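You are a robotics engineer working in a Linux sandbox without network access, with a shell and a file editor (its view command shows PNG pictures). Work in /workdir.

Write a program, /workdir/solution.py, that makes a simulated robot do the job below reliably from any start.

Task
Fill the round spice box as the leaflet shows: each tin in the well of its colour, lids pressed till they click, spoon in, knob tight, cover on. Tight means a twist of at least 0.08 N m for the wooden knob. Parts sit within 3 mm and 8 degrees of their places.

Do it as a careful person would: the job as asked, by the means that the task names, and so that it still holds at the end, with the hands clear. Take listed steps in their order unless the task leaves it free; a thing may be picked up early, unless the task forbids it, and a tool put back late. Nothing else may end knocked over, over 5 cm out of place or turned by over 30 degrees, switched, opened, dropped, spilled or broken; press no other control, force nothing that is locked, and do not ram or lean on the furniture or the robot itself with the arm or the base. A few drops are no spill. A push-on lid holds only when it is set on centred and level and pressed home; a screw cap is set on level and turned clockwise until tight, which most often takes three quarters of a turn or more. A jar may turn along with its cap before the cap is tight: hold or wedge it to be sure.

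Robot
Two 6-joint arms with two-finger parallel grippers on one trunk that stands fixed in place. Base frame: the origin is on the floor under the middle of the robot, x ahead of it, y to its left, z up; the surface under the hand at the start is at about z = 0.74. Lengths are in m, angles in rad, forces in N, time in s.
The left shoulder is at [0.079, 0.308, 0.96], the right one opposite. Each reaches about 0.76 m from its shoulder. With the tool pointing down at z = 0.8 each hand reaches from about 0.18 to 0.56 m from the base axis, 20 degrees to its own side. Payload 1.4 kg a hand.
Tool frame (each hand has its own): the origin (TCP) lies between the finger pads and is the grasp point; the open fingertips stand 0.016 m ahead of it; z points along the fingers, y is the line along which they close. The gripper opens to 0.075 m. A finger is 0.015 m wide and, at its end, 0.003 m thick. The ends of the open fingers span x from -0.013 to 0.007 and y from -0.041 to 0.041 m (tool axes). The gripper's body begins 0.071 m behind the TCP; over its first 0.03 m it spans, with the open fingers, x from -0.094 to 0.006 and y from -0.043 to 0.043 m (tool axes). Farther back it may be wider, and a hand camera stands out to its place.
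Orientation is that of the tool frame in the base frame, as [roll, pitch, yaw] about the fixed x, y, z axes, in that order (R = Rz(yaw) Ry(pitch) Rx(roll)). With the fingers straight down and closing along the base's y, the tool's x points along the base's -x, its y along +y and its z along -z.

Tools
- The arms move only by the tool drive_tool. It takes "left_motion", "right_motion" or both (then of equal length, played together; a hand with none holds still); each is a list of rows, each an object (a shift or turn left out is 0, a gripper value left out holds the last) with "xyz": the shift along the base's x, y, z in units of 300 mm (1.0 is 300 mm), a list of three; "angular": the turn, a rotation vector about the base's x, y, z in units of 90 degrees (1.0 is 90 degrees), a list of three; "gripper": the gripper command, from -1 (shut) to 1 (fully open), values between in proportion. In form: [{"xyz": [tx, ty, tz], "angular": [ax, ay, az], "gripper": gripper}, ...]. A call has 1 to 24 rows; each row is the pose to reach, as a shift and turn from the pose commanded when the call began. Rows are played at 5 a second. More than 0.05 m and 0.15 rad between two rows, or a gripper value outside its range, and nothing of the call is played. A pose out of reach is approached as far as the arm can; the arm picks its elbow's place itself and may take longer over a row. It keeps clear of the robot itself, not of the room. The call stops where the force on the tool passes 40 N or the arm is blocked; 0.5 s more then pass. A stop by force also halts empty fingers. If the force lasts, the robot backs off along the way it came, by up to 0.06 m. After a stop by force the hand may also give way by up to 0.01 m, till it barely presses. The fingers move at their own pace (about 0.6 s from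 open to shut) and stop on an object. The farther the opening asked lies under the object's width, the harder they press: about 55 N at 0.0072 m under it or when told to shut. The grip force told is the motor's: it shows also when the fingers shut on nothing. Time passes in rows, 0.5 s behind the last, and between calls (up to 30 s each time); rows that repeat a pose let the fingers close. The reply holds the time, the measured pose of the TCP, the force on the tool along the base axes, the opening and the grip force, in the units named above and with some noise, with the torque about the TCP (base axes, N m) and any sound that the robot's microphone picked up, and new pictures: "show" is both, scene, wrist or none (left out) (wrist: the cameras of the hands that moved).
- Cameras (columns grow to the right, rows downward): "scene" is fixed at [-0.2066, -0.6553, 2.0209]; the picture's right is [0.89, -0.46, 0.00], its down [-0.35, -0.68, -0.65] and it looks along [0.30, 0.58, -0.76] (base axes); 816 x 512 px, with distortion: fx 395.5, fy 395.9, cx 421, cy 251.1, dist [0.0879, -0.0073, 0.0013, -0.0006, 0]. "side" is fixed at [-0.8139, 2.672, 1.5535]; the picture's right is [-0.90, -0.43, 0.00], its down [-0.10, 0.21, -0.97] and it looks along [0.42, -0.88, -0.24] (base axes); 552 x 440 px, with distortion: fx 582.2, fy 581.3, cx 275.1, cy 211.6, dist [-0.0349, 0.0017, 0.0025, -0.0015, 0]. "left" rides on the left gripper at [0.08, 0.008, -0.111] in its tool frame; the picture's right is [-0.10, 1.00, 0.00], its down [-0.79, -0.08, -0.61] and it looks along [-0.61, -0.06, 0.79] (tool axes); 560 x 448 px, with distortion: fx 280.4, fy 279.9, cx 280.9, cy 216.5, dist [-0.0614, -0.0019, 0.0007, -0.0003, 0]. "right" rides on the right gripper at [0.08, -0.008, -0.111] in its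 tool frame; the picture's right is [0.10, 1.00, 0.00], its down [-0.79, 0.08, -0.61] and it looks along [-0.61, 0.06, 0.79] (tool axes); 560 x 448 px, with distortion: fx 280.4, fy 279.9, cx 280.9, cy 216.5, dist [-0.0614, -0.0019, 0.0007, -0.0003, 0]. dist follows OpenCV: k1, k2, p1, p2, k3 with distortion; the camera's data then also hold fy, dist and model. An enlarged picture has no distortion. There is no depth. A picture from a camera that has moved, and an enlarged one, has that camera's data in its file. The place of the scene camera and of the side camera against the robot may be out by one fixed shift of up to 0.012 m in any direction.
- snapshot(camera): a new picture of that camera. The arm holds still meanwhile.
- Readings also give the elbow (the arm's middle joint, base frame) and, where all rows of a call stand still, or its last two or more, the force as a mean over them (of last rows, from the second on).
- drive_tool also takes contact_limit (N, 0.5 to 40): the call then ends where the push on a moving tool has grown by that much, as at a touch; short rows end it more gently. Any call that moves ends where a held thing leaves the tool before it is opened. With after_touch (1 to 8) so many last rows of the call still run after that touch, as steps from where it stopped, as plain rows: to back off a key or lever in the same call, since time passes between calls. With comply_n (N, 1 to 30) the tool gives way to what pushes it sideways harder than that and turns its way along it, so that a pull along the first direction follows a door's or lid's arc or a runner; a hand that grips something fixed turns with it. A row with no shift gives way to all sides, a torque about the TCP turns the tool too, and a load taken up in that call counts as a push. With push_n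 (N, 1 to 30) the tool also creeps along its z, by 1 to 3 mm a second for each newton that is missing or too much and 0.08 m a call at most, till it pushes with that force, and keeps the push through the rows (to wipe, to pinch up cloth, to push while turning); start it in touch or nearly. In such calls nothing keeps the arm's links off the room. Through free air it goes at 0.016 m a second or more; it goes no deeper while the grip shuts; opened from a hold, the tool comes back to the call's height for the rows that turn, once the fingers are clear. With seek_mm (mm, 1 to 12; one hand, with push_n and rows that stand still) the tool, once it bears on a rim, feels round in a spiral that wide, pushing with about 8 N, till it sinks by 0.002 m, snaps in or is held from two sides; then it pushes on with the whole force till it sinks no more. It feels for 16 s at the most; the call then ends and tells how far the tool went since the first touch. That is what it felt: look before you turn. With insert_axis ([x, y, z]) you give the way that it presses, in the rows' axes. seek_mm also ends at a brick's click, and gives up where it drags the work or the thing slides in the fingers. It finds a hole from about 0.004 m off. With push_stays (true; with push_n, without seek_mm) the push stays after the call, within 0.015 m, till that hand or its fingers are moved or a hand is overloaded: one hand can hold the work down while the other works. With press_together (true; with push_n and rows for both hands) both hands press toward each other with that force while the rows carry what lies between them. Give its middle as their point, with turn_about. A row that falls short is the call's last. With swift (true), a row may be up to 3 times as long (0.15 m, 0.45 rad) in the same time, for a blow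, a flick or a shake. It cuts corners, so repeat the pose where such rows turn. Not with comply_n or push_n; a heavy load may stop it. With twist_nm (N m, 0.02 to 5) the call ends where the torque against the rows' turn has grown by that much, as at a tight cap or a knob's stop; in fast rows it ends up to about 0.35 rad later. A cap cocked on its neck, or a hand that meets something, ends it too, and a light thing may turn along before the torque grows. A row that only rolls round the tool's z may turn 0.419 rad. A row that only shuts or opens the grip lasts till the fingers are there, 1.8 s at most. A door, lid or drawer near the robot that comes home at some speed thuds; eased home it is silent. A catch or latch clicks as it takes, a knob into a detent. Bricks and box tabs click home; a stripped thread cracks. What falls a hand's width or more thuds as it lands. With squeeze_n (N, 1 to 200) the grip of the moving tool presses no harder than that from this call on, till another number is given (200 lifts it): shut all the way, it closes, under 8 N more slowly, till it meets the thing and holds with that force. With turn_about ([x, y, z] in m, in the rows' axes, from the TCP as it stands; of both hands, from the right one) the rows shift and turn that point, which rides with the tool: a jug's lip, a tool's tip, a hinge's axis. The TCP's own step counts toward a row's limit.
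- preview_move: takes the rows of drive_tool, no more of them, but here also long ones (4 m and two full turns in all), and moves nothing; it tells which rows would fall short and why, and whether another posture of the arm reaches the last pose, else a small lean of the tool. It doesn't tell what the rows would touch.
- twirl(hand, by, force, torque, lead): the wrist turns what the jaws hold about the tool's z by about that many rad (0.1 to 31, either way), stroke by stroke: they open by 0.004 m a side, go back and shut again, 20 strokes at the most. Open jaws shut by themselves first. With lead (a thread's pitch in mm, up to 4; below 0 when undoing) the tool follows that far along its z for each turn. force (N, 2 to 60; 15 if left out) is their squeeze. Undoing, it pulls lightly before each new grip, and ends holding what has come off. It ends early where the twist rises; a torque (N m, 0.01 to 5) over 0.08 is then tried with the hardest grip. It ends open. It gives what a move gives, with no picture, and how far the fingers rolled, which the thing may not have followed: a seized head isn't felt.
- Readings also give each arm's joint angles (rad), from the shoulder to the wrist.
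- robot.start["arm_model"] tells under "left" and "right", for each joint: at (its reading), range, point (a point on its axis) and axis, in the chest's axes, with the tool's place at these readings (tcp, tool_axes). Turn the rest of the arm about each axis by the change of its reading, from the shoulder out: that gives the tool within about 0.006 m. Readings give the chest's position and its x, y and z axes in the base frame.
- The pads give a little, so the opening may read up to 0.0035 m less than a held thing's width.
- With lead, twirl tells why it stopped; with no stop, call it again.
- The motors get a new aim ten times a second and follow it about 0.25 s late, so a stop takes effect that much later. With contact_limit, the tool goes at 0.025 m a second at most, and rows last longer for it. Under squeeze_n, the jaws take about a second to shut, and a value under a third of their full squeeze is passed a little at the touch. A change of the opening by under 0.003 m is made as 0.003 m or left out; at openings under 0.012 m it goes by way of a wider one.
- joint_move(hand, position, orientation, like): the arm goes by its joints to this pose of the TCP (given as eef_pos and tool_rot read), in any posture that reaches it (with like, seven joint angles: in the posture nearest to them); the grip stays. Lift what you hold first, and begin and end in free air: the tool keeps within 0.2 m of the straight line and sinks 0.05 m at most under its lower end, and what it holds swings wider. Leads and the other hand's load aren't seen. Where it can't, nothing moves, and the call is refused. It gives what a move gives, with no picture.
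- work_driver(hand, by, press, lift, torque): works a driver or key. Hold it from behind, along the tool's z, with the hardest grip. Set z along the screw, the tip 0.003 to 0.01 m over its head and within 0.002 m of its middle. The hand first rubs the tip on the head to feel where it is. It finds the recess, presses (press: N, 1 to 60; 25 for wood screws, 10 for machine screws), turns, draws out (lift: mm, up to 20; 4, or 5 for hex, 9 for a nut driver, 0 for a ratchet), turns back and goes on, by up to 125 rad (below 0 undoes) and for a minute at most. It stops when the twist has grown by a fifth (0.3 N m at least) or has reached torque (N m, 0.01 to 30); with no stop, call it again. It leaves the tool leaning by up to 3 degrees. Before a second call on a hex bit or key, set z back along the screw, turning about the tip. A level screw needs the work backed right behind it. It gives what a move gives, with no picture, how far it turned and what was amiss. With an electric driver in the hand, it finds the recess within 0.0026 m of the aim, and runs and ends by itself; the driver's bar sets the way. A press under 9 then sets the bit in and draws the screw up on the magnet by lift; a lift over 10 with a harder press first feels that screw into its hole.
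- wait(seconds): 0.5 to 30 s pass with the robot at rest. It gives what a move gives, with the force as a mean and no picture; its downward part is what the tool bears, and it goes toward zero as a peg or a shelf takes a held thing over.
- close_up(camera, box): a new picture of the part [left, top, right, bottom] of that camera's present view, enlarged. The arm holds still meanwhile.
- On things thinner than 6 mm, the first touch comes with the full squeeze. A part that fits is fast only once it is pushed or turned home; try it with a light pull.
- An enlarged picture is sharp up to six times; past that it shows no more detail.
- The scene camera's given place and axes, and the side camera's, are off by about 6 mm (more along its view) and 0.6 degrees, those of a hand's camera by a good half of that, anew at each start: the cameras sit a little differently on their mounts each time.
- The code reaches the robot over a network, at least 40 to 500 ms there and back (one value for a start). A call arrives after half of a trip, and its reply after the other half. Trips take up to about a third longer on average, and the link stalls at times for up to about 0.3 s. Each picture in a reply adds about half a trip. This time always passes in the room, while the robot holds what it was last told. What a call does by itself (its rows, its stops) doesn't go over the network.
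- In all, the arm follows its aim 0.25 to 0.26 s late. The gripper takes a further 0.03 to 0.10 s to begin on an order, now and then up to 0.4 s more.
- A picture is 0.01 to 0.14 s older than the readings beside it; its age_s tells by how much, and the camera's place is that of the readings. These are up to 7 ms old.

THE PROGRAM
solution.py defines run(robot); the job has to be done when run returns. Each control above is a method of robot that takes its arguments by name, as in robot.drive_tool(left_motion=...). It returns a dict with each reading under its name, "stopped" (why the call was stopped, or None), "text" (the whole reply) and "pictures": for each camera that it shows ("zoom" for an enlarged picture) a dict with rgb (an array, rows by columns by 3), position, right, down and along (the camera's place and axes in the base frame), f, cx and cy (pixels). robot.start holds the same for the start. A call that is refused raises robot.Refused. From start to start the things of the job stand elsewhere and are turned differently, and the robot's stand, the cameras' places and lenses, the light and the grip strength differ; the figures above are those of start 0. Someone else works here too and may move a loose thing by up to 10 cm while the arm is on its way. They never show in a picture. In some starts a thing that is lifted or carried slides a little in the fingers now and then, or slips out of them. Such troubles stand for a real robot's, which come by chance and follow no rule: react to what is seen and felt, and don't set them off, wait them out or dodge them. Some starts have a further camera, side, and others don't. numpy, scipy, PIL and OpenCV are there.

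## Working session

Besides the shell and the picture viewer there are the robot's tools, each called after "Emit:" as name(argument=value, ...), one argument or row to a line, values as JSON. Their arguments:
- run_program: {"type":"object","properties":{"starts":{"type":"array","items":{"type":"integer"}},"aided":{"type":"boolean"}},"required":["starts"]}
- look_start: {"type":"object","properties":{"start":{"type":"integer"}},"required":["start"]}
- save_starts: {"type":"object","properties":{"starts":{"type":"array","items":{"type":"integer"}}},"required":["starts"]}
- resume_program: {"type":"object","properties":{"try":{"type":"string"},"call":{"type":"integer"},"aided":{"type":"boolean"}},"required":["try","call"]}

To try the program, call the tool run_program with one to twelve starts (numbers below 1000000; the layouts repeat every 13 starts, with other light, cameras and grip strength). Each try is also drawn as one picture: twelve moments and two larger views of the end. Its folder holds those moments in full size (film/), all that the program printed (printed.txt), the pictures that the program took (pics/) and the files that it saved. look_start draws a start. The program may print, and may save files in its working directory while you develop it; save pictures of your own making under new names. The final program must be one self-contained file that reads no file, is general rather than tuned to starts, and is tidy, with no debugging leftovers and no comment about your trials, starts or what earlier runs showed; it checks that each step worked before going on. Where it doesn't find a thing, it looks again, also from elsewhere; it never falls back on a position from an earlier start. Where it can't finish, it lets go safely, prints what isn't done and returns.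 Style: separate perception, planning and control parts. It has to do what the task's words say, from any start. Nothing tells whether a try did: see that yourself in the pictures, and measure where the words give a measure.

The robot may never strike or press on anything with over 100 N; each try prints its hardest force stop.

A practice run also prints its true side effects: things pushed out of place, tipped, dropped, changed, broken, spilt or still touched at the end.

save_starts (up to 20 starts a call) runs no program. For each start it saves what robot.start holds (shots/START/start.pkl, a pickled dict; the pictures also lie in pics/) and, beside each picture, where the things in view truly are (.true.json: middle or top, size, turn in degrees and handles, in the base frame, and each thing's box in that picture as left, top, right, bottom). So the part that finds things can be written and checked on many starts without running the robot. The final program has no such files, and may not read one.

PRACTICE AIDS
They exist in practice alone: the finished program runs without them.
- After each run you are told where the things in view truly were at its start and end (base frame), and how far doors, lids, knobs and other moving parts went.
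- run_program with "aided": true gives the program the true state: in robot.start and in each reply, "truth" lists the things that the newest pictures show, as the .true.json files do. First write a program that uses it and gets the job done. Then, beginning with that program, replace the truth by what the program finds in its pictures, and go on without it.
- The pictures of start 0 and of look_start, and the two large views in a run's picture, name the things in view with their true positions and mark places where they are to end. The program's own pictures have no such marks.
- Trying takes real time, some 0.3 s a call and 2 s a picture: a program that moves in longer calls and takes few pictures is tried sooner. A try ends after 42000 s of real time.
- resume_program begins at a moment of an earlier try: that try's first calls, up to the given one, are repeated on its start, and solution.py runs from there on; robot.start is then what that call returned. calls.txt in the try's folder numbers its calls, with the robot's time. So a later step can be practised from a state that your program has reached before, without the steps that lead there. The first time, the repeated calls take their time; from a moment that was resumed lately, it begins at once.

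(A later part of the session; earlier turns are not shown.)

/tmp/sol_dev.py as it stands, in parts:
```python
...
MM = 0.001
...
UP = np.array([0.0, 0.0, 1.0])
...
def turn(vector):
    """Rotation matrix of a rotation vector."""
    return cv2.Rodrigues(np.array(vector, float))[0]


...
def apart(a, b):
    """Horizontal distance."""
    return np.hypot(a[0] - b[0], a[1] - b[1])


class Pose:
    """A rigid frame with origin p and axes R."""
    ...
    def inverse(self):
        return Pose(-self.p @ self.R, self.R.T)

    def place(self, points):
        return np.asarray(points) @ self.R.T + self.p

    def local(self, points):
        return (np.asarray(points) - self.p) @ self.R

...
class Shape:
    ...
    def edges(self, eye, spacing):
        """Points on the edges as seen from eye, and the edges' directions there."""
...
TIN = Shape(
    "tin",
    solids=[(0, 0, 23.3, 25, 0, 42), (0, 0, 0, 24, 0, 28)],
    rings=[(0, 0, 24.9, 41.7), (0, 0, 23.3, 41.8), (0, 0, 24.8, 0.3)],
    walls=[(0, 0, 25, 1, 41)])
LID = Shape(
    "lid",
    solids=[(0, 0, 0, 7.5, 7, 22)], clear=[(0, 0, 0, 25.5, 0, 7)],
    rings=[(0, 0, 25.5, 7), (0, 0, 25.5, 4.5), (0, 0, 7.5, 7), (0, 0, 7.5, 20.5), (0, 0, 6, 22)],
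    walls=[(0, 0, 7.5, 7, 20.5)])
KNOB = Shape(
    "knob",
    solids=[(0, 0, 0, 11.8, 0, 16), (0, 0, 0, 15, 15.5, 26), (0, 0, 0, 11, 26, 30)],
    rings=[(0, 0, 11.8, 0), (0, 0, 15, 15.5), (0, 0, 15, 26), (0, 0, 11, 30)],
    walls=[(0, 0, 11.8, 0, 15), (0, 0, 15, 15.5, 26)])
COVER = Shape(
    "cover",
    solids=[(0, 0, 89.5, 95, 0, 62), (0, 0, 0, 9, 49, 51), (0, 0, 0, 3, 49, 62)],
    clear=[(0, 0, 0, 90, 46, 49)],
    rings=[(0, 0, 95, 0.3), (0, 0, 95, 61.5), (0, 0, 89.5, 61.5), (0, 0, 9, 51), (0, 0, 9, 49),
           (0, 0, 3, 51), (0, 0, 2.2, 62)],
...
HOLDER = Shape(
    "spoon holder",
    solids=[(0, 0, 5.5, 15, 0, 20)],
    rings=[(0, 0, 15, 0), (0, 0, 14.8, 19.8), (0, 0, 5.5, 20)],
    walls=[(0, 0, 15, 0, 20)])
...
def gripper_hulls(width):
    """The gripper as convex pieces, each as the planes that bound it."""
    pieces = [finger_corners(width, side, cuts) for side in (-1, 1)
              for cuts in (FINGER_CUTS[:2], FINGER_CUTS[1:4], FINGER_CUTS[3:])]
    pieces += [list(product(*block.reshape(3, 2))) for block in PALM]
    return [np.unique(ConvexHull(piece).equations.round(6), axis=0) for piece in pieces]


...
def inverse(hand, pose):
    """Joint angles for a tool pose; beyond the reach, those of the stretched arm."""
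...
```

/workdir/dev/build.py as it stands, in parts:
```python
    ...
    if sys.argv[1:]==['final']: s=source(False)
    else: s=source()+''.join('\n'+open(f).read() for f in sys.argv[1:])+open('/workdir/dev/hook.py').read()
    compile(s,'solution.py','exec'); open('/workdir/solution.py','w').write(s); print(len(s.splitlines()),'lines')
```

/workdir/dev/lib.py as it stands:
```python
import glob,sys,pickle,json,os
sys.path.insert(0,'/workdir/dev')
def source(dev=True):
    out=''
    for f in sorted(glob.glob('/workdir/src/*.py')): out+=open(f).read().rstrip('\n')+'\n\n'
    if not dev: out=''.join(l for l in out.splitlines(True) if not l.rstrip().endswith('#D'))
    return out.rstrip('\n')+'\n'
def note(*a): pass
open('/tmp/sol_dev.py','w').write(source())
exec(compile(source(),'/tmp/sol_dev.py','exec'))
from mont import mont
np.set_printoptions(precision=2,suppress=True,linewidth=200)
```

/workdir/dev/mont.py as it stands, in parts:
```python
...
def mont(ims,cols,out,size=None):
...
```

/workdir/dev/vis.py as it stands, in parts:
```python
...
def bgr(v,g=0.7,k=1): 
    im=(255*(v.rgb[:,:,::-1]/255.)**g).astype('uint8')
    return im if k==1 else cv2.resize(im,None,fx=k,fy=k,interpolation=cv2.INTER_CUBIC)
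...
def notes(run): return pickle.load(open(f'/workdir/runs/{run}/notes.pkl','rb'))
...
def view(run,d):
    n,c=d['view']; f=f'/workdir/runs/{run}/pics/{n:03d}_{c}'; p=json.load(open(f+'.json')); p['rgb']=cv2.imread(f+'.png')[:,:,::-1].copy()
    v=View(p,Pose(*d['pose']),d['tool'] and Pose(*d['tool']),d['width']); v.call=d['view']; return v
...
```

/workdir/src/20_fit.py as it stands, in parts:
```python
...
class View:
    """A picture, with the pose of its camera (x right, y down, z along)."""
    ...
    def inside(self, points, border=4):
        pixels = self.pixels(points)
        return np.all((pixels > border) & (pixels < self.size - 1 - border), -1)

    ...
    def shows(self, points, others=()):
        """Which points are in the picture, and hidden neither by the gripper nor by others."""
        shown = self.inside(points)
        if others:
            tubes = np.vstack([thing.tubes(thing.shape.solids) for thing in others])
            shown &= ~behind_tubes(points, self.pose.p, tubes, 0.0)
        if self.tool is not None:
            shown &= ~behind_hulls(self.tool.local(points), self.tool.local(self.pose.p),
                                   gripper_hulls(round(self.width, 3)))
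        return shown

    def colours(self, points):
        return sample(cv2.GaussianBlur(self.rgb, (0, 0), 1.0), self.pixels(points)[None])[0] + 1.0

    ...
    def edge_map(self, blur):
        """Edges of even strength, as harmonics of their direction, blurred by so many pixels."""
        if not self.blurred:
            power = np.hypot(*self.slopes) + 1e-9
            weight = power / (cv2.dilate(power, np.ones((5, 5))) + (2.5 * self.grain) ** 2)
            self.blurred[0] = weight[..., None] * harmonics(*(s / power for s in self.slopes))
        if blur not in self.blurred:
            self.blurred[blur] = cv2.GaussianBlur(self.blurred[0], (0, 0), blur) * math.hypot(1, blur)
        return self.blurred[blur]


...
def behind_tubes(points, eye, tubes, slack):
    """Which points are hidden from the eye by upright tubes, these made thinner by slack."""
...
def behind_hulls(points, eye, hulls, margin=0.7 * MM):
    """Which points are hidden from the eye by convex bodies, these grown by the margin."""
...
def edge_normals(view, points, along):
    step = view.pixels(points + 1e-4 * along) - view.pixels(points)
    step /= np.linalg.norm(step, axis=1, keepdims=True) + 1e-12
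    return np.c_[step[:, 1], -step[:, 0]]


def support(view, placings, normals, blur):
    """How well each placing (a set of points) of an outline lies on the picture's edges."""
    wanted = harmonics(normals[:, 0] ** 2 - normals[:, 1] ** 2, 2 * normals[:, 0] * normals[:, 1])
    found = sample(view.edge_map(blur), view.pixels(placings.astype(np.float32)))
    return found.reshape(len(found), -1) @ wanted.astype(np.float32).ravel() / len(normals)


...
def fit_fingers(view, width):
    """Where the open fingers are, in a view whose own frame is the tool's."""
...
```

View /workdir/v/a.png

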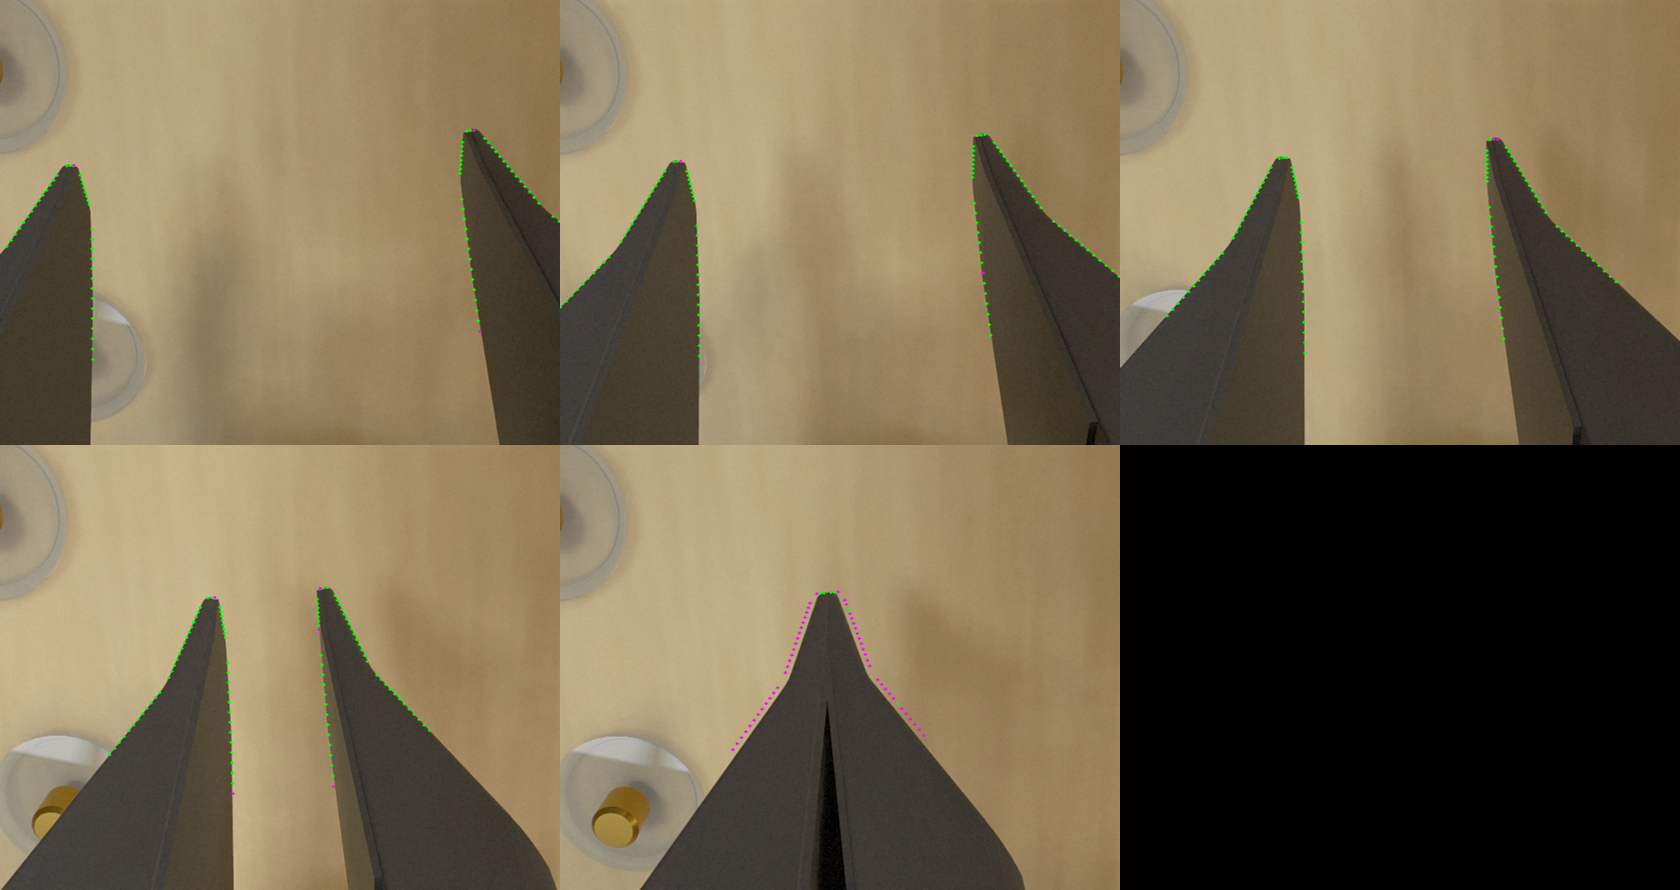

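```bash
cd /workdir && ls runs/009_start8/pics runs/009_start0/pics | head -70; head -12 runs/009_start8/calls.txt
```

```text
runs/009_start0/pics:
000_left.json
000_left.png
000_right.json
000_right.png
000_scene.json
000_scene.png
000_side.json
000_side.png
003_left.json
003_left.png
006_left.json
006_left.png
008_left.json
008_left.png
011_left.json
011_left.png
013_left.json
013_left.png
016_left.json
016_left.png
018_left.json
018_left.png
023_right.json
023_right.png
026_right.json
026_right.png
028_right.json
028_right.png
031_right.json
031_right.png
033_right.json
033_right.png
036_right.json
036_right.png
038_right.json
038_right.png

runs/009_start8/pics:
000_left.json
000_left.png
000_right.json
000_right.png
000_scene.json
000_scene.png
000_side.json
000_side.png
003_left.json
003_left.png
006_left.json
006_left.png
008_left.json
008_left.png
011_left.json
011_left.png
013_left.json
013_left.png
016_left.json
016_left.png
018_left.json
018_left.png
023_right.json
023_right.png
026_right.json
026_right.png
028_right.json
028_right.png
031_right.json
031_right.png
033_right.json
1 0.9 s joint_move
2 3.8 s drive_tool
3 4.0 s snapshot
4 6.6 s drive_tool
5 6.8 s snapshot
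6 9.6 s drive_tool
7 9.8 s snapshot
8 12.1 s drive_tool
9 12.2 s snapshot
10 14.9 s drive_tool
11 15.1 s snapshot
12 17.7 s drive_tool
```

```bash
cd /workdir && python - <<'E'
s=open('dev/vis.py').read()
s=s.replace("""    n,c=d['view']; f=f'/workdir/runs/{run}/pics/{n:03d}_{c}';""","""    n,c=d['view']; f=picfile(run,n,c);""")
s+='''
@cache
def picmap(run):
    calls=[n[0] for n in notes(run) if n[1]=='call' and n[2] in('snapshot','close_up')]
    files=sorted((f[:-4] for f in glob.glob(f'/workdir/runs/{run}/pics/*.png') if not os.path.basename(f).startswith('000')),key=lambda f:int(os.path.basename(f).split('_')[0]))
    if len(files)!=len(calls): print('picture count differs',len(files),len(calls))
    return dict(zip(calls[::-1],files[::-1]))
def picfile(run,n,c): return f'/workdir/runs/{run}/pics/000_{c}' if n==0 else picmap(run)[n]
'''
open('dev/vis.py','w').write(s)
E
python - <<'E'
import sys; sys.path.insert(0,'dev')
from vis import *
run='009_start8'; N=notes(run)
mont([bgr(view(run,n[2]),0.8)[::-1,::-1] for n in N if n[1]=='look'],4,'v/a.png',(420,336))
E
```

```text
(no output)
```

View /workdir/v/a.png

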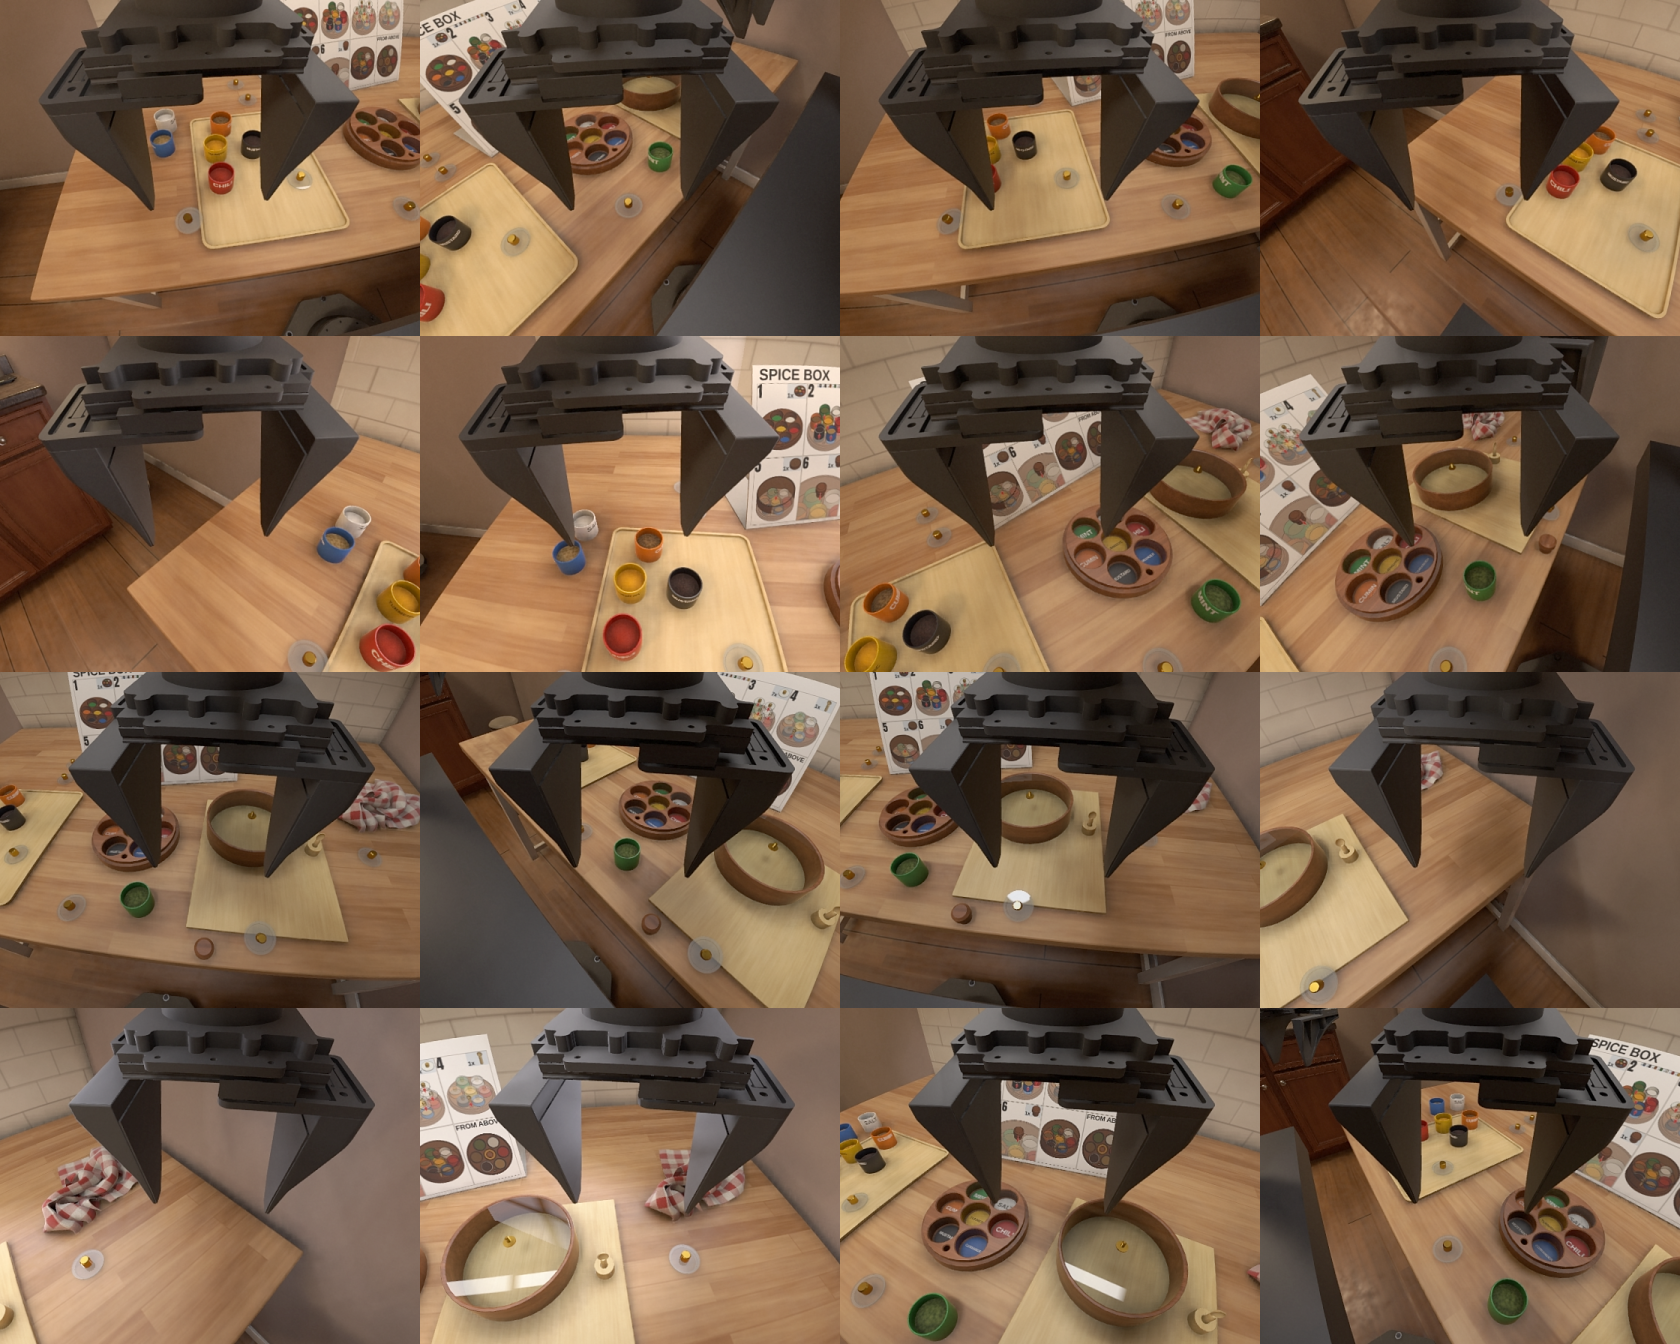

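```bash
cd /workdir && cat > src/22_find.py <<'E'

SEARCHED = np.array([[0.12, -0.8], [0.92, 0.8]])   # corners of the part of the counter in reach


def grid(low, high, pitch, z=0.0):
    x, y = np.meshgrid(*(np.arange(a + pitch / 2, b, pitch) for a, b in zip(low, high)))
    return np.c_[x.ravel(), y.ravel(), np.full(x.size, z)]


def scan(view, shape, floor, blur=1, yaw=0.0, area=SEARCHED):
    """Places where the view may show that shape standing upright, as (score, pose), best first."""
    tile = 0.08
    places, scores = [], []
    for centre in grid(*area, tile, floor):
        scale = view.scale(centre)
        if scale < 400 or not view.inside(centre, -0.7 * tile * scale):
            continue
        pose = Pose(centre, turn(yaw * UP))
        eye = pose.local(view.pose.p)
        points, along = shape.edges(eye, max(3 / scale, shape.radius / 6))
        keep = ~behind_tubes(points, eye, shape.solids, 0.35 * MM)
        points, along = pose.place(points[keep]), along[keep] @ pose.R.T
        shifts = grid((-tile / 2,) * 2, (tile / 2,) * 2, min(4 * MM * blur, 1.7 * blur / scale))
        places.append(centre + shifts)
        scores.append(support(view, points + shifts[:, None], edge_normals(view, points, along), blur))
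    found = []
    if places:
        places, scores = np.vstack(places), np.concatenate(scores)
        while len(found) < 14 and scores.max() > 0:
            best = scores.argmax()
            found.append((scores[best], Pose(places[best], turn(yaw * UP))))
            scores[apart(places.T, places[best]) < max(shape.radius, 0.02)] = 0
    return found
E
python - <<'E'
s=open('/workdir/src/20_fit.py').read()
s=s.replace("""            self.blurred[0] = weight[""","""            if self.tool is not None:
                weight *= ~self.gripper_mask
            self.blurred[0] = weight[""")
s=s.replace("""    def colours(self""","""    def rays(self, pixels):
        optics = np.array([[self.focal[0], 0, self.centre[0]], [0, self.focal[1], self.centre[1]],
                           [0, 0, 1]])
        flat = cv2.undistortPoints(np.reshape(pixels, (-1, 1, 2)).astype(float), optics, self.lens)
        return np.c_[flat[:, 0], np.ones(len(flat))] @ self.pose.R.T

    @cached_property
    def gripper_mask(self):
        \"\"\"The pixels that show the gripper.\"\"\"
        columns, rows = self.size // 4
        pixels = np.stack(np.meshgrid(np.arange(columns), np.arange(rows)), -1) * 4 + 1.5
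        eye = self.tool.local(self.pose.p)
        hidden = behind_hulls(eye + self.rays(pixels) @ self.tool.R, eye,
                              gripper_hulls(round(self.width, 3)), 1.2 * MM)
        return cv2.resize(hidden.reshape(rows, columns).astype(np.uint8), tuple(self.size)) > 0

    def colours(self""")
open('/workdir/src/20_fit.py','w').write(s)
E
cat > /tmp/t4.py <<'E'
import sys,time; sys.path.insert(0,'/workdir/dev')
from vis import *
run=sys.argv[1]; N=notes(run); out=[]
for n in [n for n in N if n[1]=='look'][int(sys.argv[2]):int(sys.argv[3])]:
    v=view(run,n[2]); h=n[3]
    b=v.tool.inverse()@v.pose; f=fit_fingers(View(dict(rgb=v.rgb,f=v.focal[0],fy=v.focal[1],cx=v.centre[0],cy=v.centre[1],dist=v.lens),b),v.width)
    v.pose=v.tool@f.pose.inverse()@b
    im=bgr(v,0.8,1.5); im[cv2.resize(v.gripper_mask.astype('uint8'),im.shape[1::-1])>0]//=2; t=time.time(); ts=[]
    for sh,col in((TIN,(0,255,0)),(LID,(255,255,0)),(KNOB,(255,0,255)),(HOLDER,(0,255,255)),(COVER,(0,0,255))):
        for s,p in scan(v,sh,0.743,2 if sh is COVER else 1)[:{TIN:8,LID:7}.get(sh,2)]:
            u=(v.pixels(p.p+sh.height/2*UP)*1.5).astype(int); k=[TIN,LID,KNOB,HOLDER,COVER].index(sh)
            cv2.circle(im,tuple(map(int,u)),2,col,-1); cv2.putText(im,'%d'%(100*s),(int(u[0])+6,int(u[1])-18+11*k),0,0.42,col,1,cv2.LINE_AA)
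        ts.append(time.time()-t)
    print(f.pose.p/MM,'%.2f'%f.match,np.array(ts)); out.append(im)
mont(out,2,'v/a.png')
E
python /tmp/t4.py 009_start8 0 16 | head -3; python /tmp/t4.py 009_start8 6 10
```

```text
[ 6.6   0.55 -1.11] 0.99 [0.45 0.87 1.21 1.48 1.68]
[ 6.71  0.54 -1.1 ] 0.96 [0.41 0.8  1.08 1.31 1.47]
[ 6.54  0.58 -0.91] 0.98 [0.47 0.92 1.28 1.56 1.79]Traceback (most recent call last):
  File "/tmp/t4.py", line 10, in <module>
    for s,p in scan(v,sh,0.743,2 if sh is COVER else 1)[:{TIN:8,LID:7}.get(sh,2)]:
               ~~~~^^^^^^^^^^^^^^^^^^^^^^^^^^^^^^^^^^^^
  File "/tmp/sol_dev.py", line 602, in scan
    scores.append(support(view, points + shifts[:, None], edge_normals(view, points, along), blur))
                  ~~~~~~~^^^^^^^^^^^^^^^^^^^^^^^^^^^^^^^^^^^^^^^^^^^^^^^^^^^^^^^^^^^^^^^^^^^^^^^^^
  File "/tmp/sol_dev.py", line 461, in support
    found = sample(view.edge_map(blur), view.pixels(placings.astype(np.float32)))
  File "/tmp/sol_dev.py", line 412, in sample
    return cv2.remap(image, np.asarray(pixels, np.float32), None, cv2.INTER_LINEAR)
           ~~~~~~~~~^^^^^^^^^^^^^^^^^^^^^^^^^^^^^^^^^^^^^^^^^^^^^^^^^^^^^^^^^^^^^^^
cv2.error: OpenCV(4.12.0) /io/opencv/modules/imgproc/src/imgwarp.cpp:1713: error: (-215:Assertion failed) dst.cols < SHRT_MAX && dst.rows < SHRT_MAX && src.cols < SHRT_MAX && src.rows < SHRT_MAX in function 'remap'

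Traceback (most recent call last):
  File "/tmp/t4.py", line 10, in <module>
    for s,p in scan(v,sh,0.743,2 if sh is COVER else 1)[:{TIN:8,LID:7}.get(sh,2)]:
               ~~~~^^^^^^^^^^^^^^^^^^^^^^^^^^^^^^^^^^^^
  File "/tmp/sol_dev.py", line 602, in scan
    scores.append(support(view, points + shifts[:, None], edge_normals(view, points, along), blur))
                  ~~~~~~~^^^^^^^^^^^^^^^^^^^^^^^^^^^^^^^^^^^^^^^^^^^^^^^^^^^^^^^^^^^^^^^^^^^^^^^^^
  File "/tmp/sol_dev.py", line 461, in support
    found = sample(view.edge_map(blur), view.pixels(placings.astype(np.float32)))
  File "/tmp/sol_dev.py", line 412, in sample
    return cv2.remap(image, np.asarray(pixels, np.float32), None, cv2.INTER_LINEAR)
           ~~~~~~~~~^^^^^^^^^^^^^^^^^^^^^^^^^^^^^^^^^^^^^^^^^^^^^^^^^^^^^^^^^^^^^^^
cv2.error: OpenCV(4.12.0) /io/opencv/modules/imgproc/src/imgwarp.cpp:1713: error: (-215:Assertion failed) dst.cols < SHRT_MAX && dst.rows < SHRT_MAX && src.cols < SHRT_MAX && src.rows < SHRT_MAX in function 'remap'
```

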